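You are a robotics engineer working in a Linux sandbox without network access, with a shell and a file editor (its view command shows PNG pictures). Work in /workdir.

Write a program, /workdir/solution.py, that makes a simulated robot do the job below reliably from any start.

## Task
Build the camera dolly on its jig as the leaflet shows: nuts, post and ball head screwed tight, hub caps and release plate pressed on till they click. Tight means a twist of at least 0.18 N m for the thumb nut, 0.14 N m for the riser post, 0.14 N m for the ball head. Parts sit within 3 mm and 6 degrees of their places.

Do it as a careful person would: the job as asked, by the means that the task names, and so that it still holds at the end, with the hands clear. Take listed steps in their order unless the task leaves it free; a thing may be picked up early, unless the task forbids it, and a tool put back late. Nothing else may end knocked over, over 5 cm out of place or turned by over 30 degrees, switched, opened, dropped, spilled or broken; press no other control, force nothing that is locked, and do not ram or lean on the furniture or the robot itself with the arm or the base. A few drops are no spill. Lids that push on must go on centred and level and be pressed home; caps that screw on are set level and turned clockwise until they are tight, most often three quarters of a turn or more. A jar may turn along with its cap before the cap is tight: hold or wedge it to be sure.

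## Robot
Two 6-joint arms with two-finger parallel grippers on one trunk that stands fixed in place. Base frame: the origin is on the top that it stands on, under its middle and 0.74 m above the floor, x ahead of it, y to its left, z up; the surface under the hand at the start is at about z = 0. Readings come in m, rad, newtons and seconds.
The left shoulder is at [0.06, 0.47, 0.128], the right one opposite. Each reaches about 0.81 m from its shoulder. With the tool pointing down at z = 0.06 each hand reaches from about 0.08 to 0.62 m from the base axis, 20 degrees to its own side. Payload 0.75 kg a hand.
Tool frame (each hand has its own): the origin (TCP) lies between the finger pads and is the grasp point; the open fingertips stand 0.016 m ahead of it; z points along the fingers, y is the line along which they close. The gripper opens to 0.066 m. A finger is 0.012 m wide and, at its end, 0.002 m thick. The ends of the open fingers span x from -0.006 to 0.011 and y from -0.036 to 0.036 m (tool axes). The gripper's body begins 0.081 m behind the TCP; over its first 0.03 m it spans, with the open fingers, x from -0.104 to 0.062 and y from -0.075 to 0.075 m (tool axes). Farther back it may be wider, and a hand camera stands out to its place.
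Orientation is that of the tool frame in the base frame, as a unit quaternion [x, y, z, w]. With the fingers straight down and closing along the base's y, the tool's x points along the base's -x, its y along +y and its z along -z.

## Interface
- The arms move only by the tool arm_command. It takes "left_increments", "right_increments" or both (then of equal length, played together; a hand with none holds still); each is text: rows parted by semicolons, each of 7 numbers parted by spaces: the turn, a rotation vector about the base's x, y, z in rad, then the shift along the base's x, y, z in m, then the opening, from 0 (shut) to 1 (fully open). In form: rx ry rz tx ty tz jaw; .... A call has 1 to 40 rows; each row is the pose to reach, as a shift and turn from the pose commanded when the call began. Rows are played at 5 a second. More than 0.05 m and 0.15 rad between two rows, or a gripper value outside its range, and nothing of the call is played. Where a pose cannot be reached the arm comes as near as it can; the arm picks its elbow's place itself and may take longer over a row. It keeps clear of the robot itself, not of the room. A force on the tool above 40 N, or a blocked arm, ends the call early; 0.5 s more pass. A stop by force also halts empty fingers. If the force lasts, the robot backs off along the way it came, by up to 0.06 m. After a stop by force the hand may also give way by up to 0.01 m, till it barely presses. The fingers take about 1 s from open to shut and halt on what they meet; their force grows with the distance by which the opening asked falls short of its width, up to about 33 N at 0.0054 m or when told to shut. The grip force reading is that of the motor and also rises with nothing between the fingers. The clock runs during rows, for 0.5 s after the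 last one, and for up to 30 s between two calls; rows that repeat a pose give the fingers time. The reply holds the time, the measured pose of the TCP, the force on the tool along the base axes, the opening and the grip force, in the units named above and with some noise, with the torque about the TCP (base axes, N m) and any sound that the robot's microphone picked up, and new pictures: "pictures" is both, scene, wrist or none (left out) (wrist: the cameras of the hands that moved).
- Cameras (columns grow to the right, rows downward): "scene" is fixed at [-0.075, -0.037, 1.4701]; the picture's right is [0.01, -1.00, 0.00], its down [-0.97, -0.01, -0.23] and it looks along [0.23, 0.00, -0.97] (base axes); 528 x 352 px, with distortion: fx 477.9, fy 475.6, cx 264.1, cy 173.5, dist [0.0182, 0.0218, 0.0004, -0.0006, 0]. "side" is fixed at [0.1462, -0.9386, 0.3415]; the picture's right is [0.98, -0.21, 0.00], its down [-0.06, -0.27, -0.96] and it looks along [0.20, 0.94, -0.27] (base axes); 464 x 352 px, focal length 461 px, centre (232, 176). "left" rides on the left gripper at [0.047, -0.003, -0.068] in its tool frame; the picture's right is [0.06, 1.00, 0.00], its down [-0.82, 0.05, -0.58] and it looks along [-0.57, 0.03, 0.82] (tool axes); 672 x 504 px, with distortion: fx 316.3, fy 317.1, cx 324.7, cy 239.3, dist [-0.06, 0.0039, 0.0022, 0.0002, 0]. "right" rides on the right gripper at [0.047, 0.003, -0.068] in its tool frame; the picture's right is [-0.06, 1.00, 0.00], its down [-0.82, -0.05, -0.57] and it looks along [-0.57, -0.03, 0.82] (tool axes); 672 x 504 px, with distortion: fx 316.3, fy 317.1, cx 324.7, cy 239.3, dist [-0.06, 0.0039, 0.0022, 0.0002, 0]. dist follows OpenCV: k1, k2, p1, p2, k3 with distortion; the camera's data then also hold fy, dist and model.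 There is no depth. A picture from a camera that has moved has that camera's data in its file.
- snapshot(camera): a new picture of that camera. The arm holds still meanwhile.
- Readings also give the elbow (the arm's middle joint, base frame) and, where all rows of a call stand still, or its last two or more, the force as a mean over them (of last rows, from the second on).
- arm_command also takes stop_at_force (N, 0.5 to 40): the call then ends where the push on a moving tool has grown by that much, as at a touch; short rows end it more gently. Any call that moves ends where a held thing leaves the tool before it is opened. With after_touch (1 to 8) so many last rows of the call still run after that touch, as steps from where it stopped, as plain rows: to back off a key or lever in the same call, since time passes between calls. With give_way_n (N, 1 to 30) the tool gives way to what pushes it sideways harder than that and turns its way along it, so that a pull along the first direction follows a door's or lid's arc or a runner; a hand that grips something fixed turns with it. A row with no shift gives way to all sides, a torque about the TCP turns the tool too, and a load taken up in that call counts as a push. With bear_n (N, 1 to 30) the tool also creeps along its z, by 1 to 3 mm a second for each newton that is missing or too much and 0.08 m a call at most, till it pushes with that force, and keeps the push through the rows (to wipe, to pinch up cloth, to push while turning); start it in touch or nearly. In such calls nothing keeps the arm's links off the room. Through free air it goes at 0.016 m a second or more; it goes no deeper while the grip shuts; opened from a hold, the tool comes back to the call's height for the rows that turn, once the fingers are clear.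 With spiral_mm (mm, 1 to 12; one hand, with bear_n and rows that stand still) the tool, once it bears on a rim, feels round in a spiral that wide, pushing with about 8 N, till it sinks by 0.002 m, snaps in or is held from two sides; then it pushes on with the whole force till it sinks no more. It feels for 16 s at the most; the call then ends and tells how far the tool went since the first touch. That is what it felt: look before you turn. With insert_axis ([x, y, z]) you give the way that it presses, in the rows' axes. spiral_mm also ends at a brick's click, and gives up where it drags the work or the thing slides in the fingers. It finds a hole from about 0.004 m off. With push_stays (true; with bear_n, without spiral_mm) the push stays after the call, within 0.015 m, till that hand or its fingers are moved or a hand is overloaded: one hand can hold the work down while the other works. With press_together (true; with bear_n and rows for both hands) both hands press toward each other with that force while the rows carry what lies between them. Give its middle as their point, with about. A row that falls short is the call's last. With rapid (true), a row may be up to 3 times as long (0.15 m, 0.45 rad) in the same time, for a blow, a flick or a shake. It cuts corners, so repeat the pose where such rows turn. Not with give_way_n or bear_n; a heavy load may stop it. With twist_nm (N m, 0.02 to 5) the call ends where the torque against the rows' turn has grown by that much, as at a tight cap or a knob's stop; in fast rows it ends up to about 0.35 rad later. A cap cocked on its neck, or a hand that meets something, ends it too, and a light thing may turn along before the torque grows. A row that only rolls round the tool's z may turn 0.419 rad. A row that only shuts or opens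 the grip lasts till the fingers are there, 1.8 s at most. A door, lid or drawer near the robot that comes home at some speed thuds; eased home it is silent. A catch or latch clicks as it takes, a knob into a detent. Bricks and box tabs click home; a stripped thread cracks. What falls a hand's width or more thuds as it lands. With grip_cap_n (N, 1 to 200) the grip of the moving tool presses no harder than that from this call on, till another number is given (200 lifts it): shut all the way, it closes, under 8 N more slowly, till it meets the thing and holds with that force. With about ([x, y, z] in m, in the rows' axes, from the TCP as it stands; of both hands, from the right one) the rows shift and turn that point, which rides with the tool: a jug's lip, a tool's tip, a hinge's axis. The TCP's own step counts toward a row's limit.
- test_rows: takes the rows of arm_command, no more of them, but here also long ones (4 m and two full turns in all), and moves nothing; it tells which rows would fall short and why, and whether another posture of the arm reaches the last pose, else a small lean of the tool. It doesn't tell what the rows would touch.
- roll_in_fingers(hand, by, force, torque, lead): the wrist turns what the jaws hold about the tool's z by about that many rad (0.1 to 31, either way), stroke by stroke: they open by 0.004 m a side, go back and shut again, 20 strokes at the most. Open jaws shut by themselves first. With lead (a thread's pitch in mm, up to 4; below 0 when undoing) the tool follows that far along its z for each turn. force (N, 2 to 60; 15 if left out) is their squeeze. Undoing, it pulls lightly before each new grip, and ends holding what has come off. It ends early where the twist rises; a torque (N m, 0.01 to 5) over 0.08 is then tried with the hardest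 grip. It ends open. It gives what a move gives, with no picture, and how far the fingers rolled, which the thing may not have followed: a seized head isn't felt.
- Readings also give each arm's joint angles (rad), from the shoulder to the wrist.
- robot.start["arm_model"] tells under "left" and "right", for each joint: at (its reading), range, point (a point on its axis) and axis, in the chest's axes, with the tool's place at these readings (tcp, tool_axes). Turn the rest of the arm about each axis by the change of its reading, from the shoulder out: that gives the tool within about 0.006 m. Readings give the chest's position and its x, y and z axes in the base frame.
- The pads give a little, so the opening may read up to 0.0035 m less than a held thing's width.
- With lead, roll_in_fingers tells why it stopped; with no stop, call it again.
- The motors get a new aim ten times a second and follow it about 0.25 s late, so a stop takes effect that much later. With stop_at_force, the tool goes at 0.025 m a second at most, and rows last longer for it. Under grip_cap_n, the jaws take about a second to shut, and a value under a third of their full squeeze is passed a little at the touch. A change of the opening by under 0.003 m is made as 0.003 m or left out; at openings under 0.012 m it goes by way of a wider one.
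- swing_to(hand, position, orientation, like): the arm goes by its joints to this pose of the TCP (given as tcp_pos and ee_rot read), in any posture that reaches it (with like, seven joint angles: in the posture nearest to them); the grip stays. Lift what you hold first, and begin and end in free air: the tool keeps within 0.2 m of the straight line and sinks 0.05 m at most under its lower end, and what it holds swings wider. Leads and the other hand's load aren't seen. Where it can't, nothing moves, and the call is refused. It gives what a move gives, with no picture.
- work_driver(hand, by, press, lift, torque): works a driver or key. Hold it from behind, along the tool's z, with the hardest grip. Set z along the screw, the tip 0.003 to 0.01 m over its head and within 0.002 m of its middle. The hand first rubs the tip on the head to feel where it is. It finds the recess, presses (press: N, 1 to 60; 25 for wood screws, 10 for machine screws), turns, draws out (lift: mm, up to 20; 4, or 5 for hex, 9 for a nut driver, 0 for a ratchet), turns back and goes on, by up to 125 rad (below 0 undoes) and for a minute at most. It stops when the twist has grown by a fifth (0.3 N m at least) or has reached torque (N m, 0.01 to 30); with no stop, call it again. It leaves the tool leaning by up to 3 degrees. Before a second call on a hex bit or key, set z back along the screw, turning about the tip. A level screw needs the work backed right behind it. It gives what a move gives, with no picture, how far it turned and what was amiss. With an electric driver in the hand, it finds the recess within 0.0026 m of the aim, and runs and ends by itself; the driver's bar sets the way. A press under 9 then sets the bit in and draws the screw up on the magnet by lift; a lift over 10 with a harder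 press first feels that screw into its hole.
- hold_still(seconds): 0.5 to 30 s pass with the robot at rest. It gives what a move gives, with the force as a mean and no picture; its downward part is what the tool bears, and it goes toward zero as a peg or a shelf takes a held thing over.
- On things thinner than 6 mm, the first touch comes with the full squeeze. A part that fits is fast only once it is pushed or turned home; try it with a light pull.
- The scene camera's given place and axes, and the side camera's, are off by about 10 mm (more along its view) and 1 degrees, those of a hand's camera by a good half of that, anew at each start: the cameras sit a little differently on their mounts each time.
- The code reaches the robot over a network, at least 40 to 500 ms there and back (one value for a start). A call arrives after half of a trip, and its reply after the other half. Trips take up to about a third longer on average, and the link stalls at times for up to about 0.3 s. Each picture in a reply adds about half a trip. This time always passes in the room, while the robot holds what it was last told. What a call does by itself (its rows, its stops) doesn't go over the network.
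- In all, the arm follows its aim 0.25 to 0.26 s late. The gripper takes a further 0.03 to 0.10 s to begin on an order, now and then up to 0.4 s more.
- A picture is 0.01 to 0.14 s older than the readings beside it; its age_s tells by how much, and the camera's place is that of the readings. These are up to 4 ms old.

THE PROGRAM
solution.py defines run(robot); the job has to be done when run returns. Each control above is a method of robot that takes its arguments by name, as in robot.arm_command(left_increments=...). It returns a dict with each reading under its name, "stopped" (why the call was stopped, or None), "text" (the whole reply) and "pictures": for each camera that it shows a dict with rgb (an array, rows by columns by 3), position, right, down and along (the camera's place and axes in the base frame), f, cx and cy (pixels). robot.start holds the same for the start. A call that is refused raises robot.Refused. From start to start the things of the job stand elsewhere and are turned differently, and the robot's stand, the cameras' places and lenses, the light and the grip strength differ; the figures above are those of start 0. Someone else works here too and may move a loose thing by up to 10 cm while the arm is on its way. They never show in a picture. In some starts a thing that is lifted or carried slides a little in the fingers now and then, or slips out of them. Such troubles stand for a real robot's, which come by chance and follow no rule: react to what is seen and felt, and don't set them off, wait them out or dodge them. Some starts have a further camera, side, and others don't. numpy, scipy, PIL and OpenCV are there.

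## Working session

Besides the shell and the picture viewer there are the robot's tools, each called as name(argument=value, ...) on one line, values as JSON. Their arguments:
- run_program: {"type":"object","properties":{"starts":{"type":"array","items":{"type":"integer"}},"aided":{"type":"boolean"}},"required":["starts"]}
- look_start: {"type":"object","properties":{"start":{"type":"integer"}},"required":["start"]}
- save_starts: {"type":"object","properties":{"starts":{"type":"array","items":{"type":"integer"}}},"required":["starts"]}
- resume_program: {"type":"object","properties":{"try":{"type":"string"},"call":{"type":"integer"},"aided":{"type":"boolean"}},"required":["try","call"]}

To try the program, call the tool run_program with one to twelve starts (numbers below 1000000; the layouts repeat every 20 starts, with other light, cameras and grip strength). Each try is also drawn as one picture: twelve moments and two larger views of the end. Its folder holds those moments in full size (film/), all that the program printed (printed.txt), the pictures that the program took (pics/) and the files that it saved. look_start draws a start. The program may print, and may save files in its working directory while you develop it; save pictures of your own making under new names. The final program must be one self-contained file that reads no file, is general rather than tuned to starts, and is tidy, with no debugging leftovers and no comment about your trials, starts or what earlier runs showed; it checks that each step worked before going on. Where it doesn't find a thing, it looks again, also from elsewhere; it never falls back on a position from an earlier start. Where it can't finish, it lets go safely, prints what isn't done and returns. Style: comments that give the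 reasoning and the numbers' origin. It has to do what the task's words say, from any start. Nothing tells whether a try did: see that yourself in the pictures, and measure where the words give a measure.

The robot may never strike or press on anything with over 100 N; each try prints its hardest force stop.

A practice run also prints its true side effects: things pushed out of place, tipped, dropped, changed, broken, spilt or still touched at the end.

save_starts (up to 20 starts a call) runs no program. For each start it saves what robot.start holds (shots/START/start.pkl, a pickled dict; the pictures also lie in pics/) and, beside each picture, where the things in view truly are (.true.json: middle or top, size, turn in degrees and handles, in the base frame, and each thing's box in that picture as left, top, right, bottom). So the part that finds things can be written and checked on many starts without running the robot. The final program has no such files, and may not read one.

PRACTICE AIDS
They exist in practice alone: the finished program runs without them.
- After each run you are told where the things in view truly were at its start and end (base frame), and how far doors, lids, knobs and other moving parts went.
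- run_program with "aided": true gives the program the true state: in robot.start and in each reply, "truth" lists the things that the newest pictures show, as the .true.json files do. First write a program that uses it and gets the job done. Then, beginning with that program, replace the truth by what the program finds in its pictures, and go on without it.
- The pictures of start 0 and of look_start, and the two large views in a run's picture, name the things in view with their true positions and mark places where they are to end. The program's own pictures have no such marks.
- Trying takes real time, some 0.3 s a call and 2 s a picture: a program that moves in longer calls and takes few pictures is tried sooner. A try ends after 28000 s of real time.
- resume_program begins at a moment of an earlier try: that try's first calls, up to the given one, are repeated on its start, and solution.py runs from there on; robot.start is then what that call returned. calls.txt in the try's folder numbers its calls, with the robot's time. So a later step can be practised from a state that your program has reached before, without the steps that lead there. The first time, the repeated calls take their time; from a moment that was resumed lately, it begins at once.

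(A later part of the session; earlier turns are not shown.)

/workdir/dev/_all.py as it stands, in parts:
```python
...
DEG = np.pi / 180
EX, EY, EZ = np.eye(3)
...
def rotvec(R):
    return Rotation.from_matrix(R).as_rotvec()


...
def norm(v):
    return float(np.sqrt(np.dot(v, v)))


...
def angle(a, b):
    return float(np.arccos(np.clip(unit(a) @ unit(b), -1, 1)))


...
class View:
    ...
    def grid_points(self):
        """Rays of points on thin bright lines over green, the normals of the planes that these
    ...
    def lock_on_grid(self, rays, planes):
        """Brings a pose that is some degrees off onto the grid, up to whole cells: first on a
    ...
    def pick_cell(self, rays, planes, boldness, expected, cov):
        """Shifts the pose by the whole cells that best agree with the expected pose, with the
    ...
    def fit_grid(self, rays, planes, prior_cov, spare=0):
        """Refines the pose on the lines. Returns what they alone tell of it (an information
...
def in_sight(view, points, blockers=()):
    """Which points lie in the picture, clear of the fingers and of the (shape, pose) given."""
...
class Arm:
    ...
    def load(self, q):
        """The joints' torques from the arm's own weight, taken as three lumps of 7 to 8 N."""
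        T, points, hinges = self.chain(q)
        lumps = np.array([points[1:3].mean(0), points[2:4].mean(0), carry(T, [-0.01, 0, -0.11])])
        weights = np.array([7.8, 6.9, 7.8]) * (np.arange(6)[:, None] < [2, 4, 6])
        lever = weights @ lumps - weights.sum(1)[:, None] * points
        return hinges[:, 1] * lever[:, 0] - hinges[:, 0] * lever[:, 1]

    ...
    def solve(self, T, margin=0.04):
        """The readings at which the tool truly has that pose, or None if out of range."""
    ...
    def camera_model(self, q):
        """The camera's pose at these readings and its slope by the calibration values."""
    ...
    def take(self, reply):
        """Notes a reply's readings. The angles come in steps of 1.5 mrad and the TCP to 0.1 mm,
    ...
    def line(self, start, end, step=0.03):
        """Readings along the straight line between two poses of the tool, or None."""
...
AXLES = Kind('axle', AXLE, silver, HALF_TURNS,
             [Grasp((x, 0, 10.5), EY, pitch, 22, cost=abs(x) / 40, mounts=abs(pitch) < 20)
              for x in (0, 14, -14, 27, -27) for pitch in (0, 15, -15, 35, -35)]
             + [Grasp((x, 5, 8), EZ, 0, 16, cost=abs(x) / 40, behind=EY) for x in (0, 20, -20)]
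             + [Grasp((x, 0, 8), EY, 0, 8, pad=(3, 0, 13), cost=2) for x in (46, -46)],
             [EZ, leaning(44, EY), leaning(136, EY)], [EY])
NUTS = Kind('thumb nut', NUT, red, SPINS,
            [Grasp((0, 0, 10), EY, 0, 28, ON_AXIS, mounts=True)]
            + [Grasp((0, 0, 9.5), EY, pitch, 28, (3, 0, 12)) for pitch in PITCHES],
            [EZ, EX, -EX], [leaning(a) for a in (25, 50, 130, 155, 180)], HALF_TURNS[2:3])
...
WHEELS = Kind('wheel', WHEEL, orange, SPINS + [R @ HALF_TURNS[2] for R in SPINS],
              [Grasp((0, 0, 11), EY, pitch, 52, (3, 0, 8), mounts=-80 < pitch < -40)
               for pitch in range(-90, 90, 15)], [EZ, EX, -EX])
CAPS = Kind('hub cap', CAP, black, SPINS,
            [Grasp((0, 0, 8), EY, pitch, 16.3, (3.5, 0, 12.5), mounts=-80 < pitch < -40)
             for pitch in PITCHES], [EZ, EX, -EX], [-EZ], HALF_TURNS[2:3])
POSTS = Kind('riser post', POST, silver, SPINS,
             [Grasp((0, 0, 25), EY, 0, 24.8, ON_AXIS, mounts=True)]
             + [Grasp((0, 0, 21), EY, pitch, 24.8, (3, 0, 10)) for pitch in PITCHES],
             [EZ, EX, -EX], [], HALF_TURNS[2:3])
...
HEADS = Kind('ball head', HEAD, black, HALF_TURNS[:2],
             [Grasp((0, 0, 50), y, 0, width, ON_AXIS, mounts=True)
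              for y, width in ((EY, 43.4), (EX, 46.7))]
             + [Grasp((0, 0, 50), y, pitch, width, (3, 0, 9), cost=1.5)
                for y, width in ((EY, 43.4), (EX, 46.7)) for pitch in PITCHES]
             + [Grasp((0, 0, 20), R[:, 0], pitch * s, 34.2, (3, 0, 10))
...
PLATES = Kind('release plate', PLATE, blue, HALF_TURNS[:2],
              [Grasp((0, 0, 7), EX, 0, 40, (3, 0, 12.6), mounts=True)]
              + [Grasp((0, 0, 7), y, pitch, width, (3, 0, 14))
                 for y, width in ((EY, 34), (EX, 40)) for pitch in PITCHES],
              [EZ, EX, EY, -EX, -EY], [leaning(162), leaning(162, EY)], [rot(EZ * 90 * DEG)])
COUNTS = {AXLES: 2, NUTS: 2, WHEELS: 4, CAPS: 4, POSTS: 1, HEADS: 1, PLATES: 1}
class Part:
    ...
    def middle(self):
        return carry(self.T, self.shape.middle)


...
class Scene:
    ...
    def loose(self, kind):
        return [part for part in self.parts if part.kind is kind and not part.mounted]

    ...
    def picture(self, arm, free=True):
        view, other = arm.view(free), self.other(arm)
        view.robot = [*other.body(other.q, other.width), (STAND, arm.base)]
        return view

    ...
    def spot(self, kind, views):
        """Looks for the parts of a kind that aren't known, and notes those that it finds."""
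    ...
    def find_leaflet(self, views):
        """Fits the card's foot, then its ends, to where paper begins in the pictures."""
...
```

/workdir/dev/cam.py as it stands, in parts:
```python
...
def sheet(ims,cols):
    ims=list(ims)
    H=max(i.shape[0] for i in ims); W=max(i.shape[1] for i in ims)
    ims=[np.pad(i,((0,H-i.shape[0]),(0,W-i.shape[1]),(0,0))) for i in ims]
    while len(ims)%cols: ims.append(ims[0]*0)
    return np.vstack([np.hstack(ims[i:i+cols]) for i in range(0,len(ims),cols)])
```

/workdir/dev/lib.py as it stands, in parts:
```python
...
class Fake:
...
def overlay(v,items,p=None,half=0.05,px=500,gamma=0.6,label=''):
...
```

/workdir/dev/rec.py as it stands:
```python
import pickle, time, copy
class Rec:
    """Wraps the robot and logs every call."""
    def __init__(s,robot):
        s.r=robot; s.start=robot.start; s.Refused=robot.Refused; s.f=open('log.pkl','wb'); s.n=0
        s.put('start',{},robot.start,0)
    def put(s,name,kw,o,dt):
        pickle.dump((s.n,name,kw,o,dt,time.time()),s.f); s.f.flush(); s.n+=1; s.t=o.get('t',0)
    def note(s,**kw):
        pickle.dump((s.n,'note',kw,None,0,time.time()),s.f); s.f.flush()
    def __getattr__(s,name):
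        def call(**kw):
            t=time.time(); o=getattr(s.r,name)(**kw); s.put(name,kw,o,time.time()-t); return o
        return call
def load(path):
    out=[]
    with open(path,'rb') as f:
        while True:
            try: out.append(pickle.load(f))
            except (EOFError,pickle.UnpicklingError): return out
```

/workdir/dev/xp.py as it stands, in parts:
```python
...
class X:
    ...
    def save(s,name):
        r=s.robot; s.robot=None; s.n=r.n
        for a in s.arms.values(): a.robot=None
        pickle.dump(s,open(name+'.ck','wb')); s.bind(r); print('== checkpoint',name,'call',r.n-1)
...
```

run_program(starts=[0])

```text
start 0: the program ran to its end; ended at 222 s after 172 calls; force stops 0; side effects: none; picture: runs/014_start0/film.png
truly, at the start (base frame, m): dolly axle middle [0.35, 0.089, 0.019], turned 161.0 degrees; skate wheel middle [0.32, 0.175, 0.037], turned 0.0 degrees; skate wheel middle [0.32, -0.125, 0.037], turned 0.0 degrees; dolly axle middle [0.433, -0.2, 0.019], turned -132.0 degrees; skate wheel middle [0.32, 0.245, 0.037], turned 0.0 degrees; skate wheel middle [0.32, -0.195, 0.037], turned 0.0 degrees; thumb nut middle [0.188, 0.256, 0.018], turned 120.0 degrees; hub cap middle [0.235, 0.175, 0.019], turned 19.0 degrees; hub cap middle [0.235, -0.125, 0.019], turned 19.0 degrees; thumb nut middle [0.291, -0.383, 0.012], turned 86.0 degrees; hub cap middle [0.235, 0.245, 0.019], turned 19.0 degrees; hub cap middle [0.235, -0.195, 0.019], turned 19.0 degrees; riser post middle [0.439, 0.389, 0.024], turned 122.0 degrees; ball head middle [0.494, -0.363, 0.023], turned -126.0 degrees; release plate middle [0.148, -0.149, 0.007], turned 2.0 degrees; dolly deck middle [0.315, 0.025, 0.051], turned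 -90.0 degrees
truly, at the end (base frame, m): dolly axle middle [0.35, 0.089, 0.019], turned 161.0 degrees; skate wheel middle [0.32, 0.175, 0.037], turned 0.0 degrees; skate wheel middle [0.32, -0.125, 0.037], turned 0.0 degrees; dolly axle middle [0.433, -0.2, 0.019], turned -132.0 degrees; skate wheel middle [0.32, 0.245, 0.037], turned 0.0 degrees; skate wheel middle [0.32, -0.195, 0.037], turned 0.0 degrees; thumb nut middle [0.188, 0.256, 0.018], turned 120.0 degrees; hub cap middle [0.235, 0.175, 0.019], turned 19.0 degrees; hub cap middle [0.235, -0.125, 0.019], turned 19.0 degrees; thumb nut middle [0.291, -0.383, 0.012], turned 86.0 degrees; hub cap middle [0.235, 0.245, 0.019], turned 19.0 degrees; hub cap middle [0.235, -0.195, 0.019], turned 19.0 degrees; riser post middle [0.439, 0.389, 0.024], turned 122.0 degrees; ball head middle [0.494, -0.363, 0.023], turned -126.0 degrees; release plate middle [0.148, -0.149, 0.007], turned 2.0 degrees; dolly deck middle [0.315, 0.025, 0.051], turned -90.0 degrees
0.15 1 diff std [0.26 0.23 0.11 0.52 1.34 0.43] std [0.48 0.26 0.55 0.55 2.89 0.45]
0.3 1 diff std [0.30 0.31 0.08 1.09 1.39 0.91] std [0.38 0.48 0.55 1.41 1.83 1.20]
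0.6 1 diff std [0.37 0.47 0.27 1.17 2.21 0.92] std [0.39 0.38 0.33 1.93 2.32 0.98]
1.2 1 diff std [0.35 0.36 0.38 0.70 3.11 0.82] std [0.36 0.26 0.51 0.82 1.99 1.55]
2.5 1 diff std [0.45 0.33 0.42 0.82 1.17 1.46] std [0.43 0.30 0.48 1.38 1.29 1.67]
5 1 diff std [0.44 0.47 0.41 0.94 4.48 3.07] std [0.38 0.35 0.32 1.57 2.79 2.38]
0.3 8 diff std [0.44 0.47 0.39 1.04 2.13 1.88] std [0.43 0.31 0.26 1.57 1.46 2.29]
0.1 10 diff std [0.59 0.45 0.47 2.33 3.39 1.04] std [0.54 0.38 0.54 2.00 2.55 0.83]
0.04 20 diff std [0.40 0.49 0.38 1.92 3.02 0.86] std [0.43 0.46 0.53 2.15 2.66 0.81]
```

```bash
cd /workdir/dev; cat > p1.py <<'E'
from lib import *
import sys,json,os
def survey(run,count=14):
    log=load(run+'/log.pkl'); s=Scene(Fake(log[0][3])); views=[]
    for n,name,kw,o,dt,tm in log:
        if o is None or len(views)>=count: continue
        for a in s.arms: a.take(o)
        for a in s.arms:
            if a.fresh is not None: views.append(s.picture(a))
    return s,views
def truth(n):
    T={}
    for f in glob.glob(f'/workdir/shots/{n%20}/pics/*.true.json'):
        J=json.load(open(f)); J=J['things'] if isinstance(J,dict) else J
        for t in J: T[(t['name'],tuple(t['centre']))]=t
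    org=[np.array(k[1])*[1,1,0] for k in T if 'deck' in k[0]][0]
    return [dict(t,centre=np.array(t['centre'])-org) for t in T.values()]
if __name__=='__main__':
  ims=[]
  for run in sys.argv[1:]:
    n=int(run.split('start')[1]); s,views=survey('../runs/'+run); t0=time.process_time(); s.find_leaflet(views); tr=truth(n)
    print('start',n,'leaflet',s.leaflet[:2,3]*1e3,'%.0f'%(rotvec(s.leaflet[:3,:3])[2]/DEG),'offgrid',[i for i,v in enumerate(views) if not v.on_grid])
    for kind in (WHEELS,NUTS,PLATES,AXLES,POSTS,CAPS,HEADS):
        found=s.spot(kind,views[2:]); line=[]
        for sc,p in sorted(found,key=lambda f:-f[0]):
            t=min([t for t in tr if kind.name in t['name']],key=lambda t:norm(t['centre']-p.middle)); e=(p.middle-t['centre'])*1e3
            if p in s.parts:
                tilt=angle(p.T[:3,2],EZ)/DEG
                line.append('%.2f(%.0f,%.0f,%.0f|%.0f/%d)'%(sc,*e,tilt,t['tilt']) if kind not in (WHEELS,CAPS) else '%.2f(%.1f%s)'%(sc,norm(e),'' if kind is WHEELS or p.T[1,2]*p.T[1,3]>0 else ' FLIP'))
                if kind not in (WHEELS,CAPS):
                    v=min((v for v in views[2:] if in_sight(v,p.middle[None])[0]),key=lambda v:norm(v.T[:3,3]-p.middle)); ims.append(overlay(v,[(p.shape,p.T)],p.middle,p.shape.radius*1.25,180,label=n))
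            elif norm(e)>15 and sc>0.3: line.append('x%.2f[%.0f,%.0f]'%(sc,*p.middle[:2]*1e3))
        print('  ',kind.name,'' if len(s.loose(kind))==COUNTS[kind] else 'MISSING',*line)
    print('   cpu %.0f'%(time.process_time()-t0))
  save('a',sheet(ims,7))
E
python p1.py 012_start0 012_start2 012_start10 012_start14
```

```text
start 0 leaflet [201.73 -32.95] 3 offgrid []
   wheel  0.79(0.1) 0.79(0.4) 0.77(0.3) 0.75(0.2) x0.45[-56,547] x0.45[-22,557] x0.44[-16,510] x0.40[-57,529] x0.38[306,299] x0.37[15,450]
   thumb nut  0.86(-0,-0,0|47/48) 0.77(0,-0,-0|0/0) x0.65[-46,480] x0.63[-46,482] x0.63[-4,483] x0.63[-4,478] x0.63[-3,480] x0.60[-44,479]
   release plate  0.57(1,-1,-1|171/0) x0.45[-83,472]
   axle  0.85(-0,0,-0|0/0) 0.75(-0,0,0|2/0) x0.40[-190,-556] x0.40[-184,390] x0.39[-185,389] x0.37[1,-503] x0.36[-134,326] x0.35[1,-503] x0.35[-270,-35] x0.34[-179,-451] x0.30[133,353]
   riser post  0.72(0,0,-1|90/90) x0.56[-17,-516] x0.48[-170,-179] x0.47[-272,-30] x0.46[-272,-29] x0.43[187,-397] x0.43[195,-395] x0.42[-270,-26] x0.36[207,-399] x0.32[-158,-173]
   hub cap  0.76(2.2 FLIP) 0.74(84.5) 0.71(1.9) 0.70(140.1 FLIP) x0.64[4,225] x0.60[-8,32] x0.52[7,-32] x0.48[7,224] x0.46[134,357] x0.45[3,224] x0.43[133,359]
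   ball head  0.61(-1,0,1|74/78)
   cpu 36
start 2 leaflet [206.00 -33.00] 0 offgrid []
   wheel  0.76(0.4) 0.76(0.0) 0.72(0.1) 0.71(0.3) x0.44[15,448] x0.44[-21,559] x0.44[-57,575] x0.40[97,422] x0.38[303,302] x0.37[-61,551] x0.33[-101,540]
   thumb nut  0.74(0,-0,0|90/90) 0.66(0,-2,0|81/90) x0.66[-45,480] x0.64[-4,484] x0.64[-46,483] x0.63[-3,480]
   release plate  0.70(-0,0,-4|179/0) x0.46[-84,468] x0.43[-125,473] x0.40[-80,487]
   axle  0.80(-0,0,-0|0/0) 0.70(0,-0,-0|0/0) x0.45[-140,344] x0.36[-136,331] x0.35[1,-523] x0.35[1,-521] x0.33[-223,474] x0.31[-230,-487]
   riser post  0.69(-0,1,-1|90/90) x0.36[-120,-81]
   hub cap  0.74(1.8 FLIP) 0.70(1.8) 0.69(146.3 FLIP) 0.68(82.9) x0.68[7,225] x0.67[-2,-146] x0.60[-9,32] x0.59[-9,32] x0.58[-8,32] x0.58[9,-146] x0.53[8,224] x0.53[6,224] x0.50[3,-223] x0.49[-0,146] x0.47[2,-147] x0.47[2,-147] x0.43[10,-224] x0.41[-214,459] x0.37[1,-224] x0.35[1,146]
   ball head  0.57(-0,1,1|71/70)
   cpu 40
start 10 leaflet [191.00   0.00] -1 offgrid [2, 3]
   wheel  0.79(0.1) 0.76(0.4) 0.73(0.1) 0.57(16.6) x0.57[-0,134] x0.44[55,411] x0.43[-23,522] x0.41[-22,560] x0.39[-58,529] x0.38[287,296] x0.36[-158,342] x0.33[-65,528] x0.33[-42,554] x0.32[-96,421] x0.31[-102,571] x0.30[168,-257]
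   thumb nut  0.79(0,0,1|9/0) 0.73(0,0,-0|180/180) x0.65[-45,479] x0.65[-46,483] x0.65[-46,483] x0.64[-4,484] x0.63[-2,479] x0.63[-4,483]
   release plate  0.62(2,-0,-4|161/26) x0.49[-84,480] x0.46[-84,480]
   axle MISSING 0.71(-0,0,-0|1/0) x0.50[-13,63] x0.50[-13,63] x0.49[-198,-425] x0.47[-199,377] x0.46[-198,378] x0.40[-182,393] x0.39[-198,-562] x0.38[-136,326] x0.37[-135,326] x0.34[40,-28] x0.33[-219,-573] x0.33[-15,401] x0.33[1,-511] x0.32[1,-512]
   riser post  0.71(0,1,-0|89/90) x0.55[-66,9] x0.55[-66,9] x0.52[-27,66] x0.51[-27,66] x0.50[124,-367] x0.48[120,-367] x0.45[-270,-34] x0.44[-270,-43] x0.44[-270,-43] x0.42[128,-371]
   hub cap  0.73(1.8) 0.72(81.6) 0.66(83.8 FLIP) 0.64(1.9) x0.62[3,-32] x0.59[9,224] x0.53[9,224] x0.52[-83,133] x0.51[-81,133] x0.51[4,389] x0.43[11,41] x0.34[11,-224]
   ball head  0.67(0,-0,-0|83/83)
   cpu 50
start 14 leaflet [198.57  44.97] -2 offgrid []
   wheel  0.78(0.4) 0.77(0.1) 0.76(0.3) 0.75(0.1) x0.44[-18,535] x0.43[91,410] x0.40[-61,546] x0.39[307,292] x0.39[15,449] x0.34[-58,427] x0.34[-37,555] x0.31[-147,338] x0.30[-98,522] x0.30[119,-412]
   thumb nut  0.78(-0,1,1|9/0) 0.72(0,-0,0|19/23) x0.64[-46,483] x0.64[-46,481] x0.64[-4,479] x0.63[-3,480] x0.59[-45,479]
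   release plate  0.74(-0,0,0|0/0) x0.40[-80,481] x0.39[-79,469]
   axle  0.68(0,-0,-0|90/90) 0.62(0,2,4|0/5) x0.47[-200,-425] x0.39[-192,382] x0.37[-187,-551] x0.37[-136,326] x0.31[2,-522] x0.30[-181,400]
   riser post  0.63(0,-0,-0|88/90) x0.50[-273,-21] x0.45[183,-353]
   hub cap  0.73(0.2) 0.71(137.4 FLIP) 0.69(2.0 FLIP) 0.69(1.8 FLIP) x0.67[7,33] x0.67[4,225] x0.60[11,-33] x0.51[8,-222] x0.50[13,224] x0.50[2,224] x0.47[-164,489] x0.47[153,-62] x0.42[-222,350] x0.40[-220,352] x0.39[-161,407] x0.39[8,-224] x0.37[2,-224]
   ball head  0.58(0,-0,0|83/83)
   cpu 39
```

View /workdir/v/a.png

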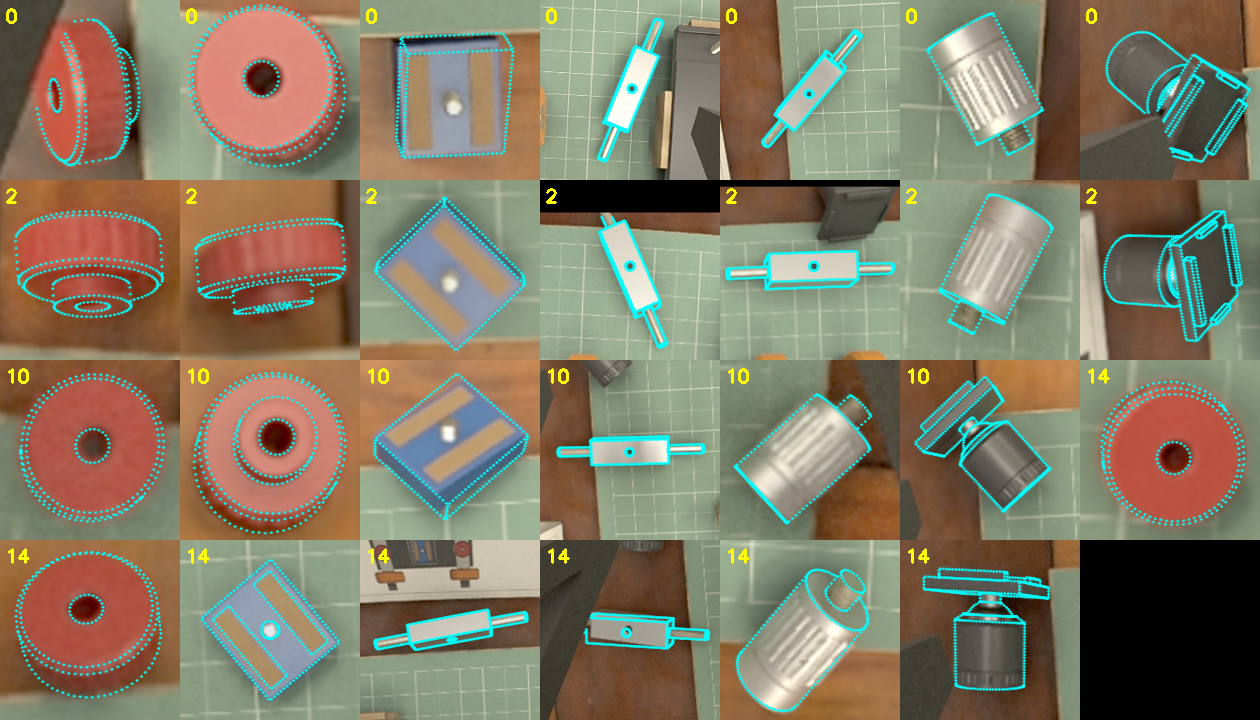

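```bash
cd /workdir/dev; cat > p2.py <<'E'
from p1 import *
for n in (0,1,2,3,10,14,15,17):
    log=load('../runs/012_start%d/log.pkl'%n); s=Scene(Fake(log[0][3])); out=[]
    for k,name,kw,o,dt,tm in log:
        for a in s.arms: a.take(o)
        for a in s.arms:
            if a.fresh is not None:
                E,J=a.camera_model(a.q); cov=J@a.cov@J.T+np.diag((MODEL_ERROR*1.5)**2); v=s.picture(a); m=gap(v.T,E)
                out.append('%s%.0f'%(a.name[0],m@np.linalg.solve(cov,m)) if v.on_grid else 'OFF')
                if not v.on_grid:
                    L=v.grid_points(); print(' off',len(L[0]),np.sqrt(cov.diagonal())*1e3,v.fit_grid(*L[:2],cov) is not None,gap(v.T,E)*1e3); v.T=E
                    print('  lock',v.lock_on_grid(*L[:2]),gap(v.T,E)*1e3,v.pick_cell(*L,E,cov),gap(v.T,E)*1e3)
    print(n,*out); print('   ',[(a.base[:3,3]*1e3).round(0).tolist() for a in s.arms])
E
python p2.py
```

```text
0 l3 r2 l3 l1 l3 l1 l1 l2 l1 r4 r1 r2 r2 r1 r0 r1 r1 r3 r1 l1 l1 l2
    [[-324.0, -27.0, -1.0], [-311.0, -26.0, -0.0]]
1 l3 r1 l1 l1 l1 l2 l1 l1 l2 r2 r1 r1 r1 r1 r2 r2 r3 r2 r3 l5 l1 l3
    [[-300.0, -24.0, -0.0], [-314.0, -24.0, 0.0]]
2 l1 r6 l1 l1 l0 l1 l1 l0 l1 r2 r4 r4 r3 r3 r6 r1 r59 r4 r11 l3 l3
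    [[-365.0, 25.0, 0.0], [-362.0, 25.0, -2.0]]
3 l1 r4 l2 l1 l1 l1 l1 l1 l2 r12 r3 r11 r3 r2 r2 r3 r3 r1 r2 l1 l1 l0
    [[-314.0, 25.0, -0.0], [-323.0, 25.0, -1.0]]
 off 2111 [10.44 10.24  2.92 19.78 13.27  9.04] True [12.42 -6.76  0.16 11.08 30.13 -0.34]
  lock True [12.48 -6.32  0.21 11.01 30.37 -0.36] False [12.48 13.59  0.21 11.01 30.37 -0.36]
 off 2139 [10.44 10.24  2.93 19.80 13.27  9.07] True [12.34 -6.85  0.05 12.00 30.88 -0.71]
  lock True [12.46 -6.41  0.11 11.88 31.33 -0.75] False [12.46 13.50  0.11 11.88 31.33 -0.75]
10 l2 r1 OFF OFF l10 l1 l1 l1 l2 r2 r1 r1 r1 r0 r1 r2 r1 r4 r1 l0 l3 l0
    [[-315.0, -25.0, 0.0], [-316.0, -25.0, -0.0]]
14 l1 r0 l3 l2 l2 l1 l1 l1 l1 r9 r1 r2 r0 r1 r0 r1 r1 r2 r2 l1 l1 l1
    [[-313.0, -26.0, -0.0], [-319.0, -25.0, -1.0]]
15 l2 r2 l4 l2 l2 l5 l1 l1 l0 r2 r1 r3 r1 r2 r0 r36 r17 r18 r26 l10 l7 l7
    [[-312.0, -25.0, -0.0], [-305.0, -26.0, 2.0]]
17 l6 r4 l3 l3 l5 l0 l0 l1 r5 r2 r0 r1 r1 r1 r3 r1 r1 r1 l3 l5
    [[-315.0, 77.0, -0.0], [-314.0, 75.0, 0.0]]
```

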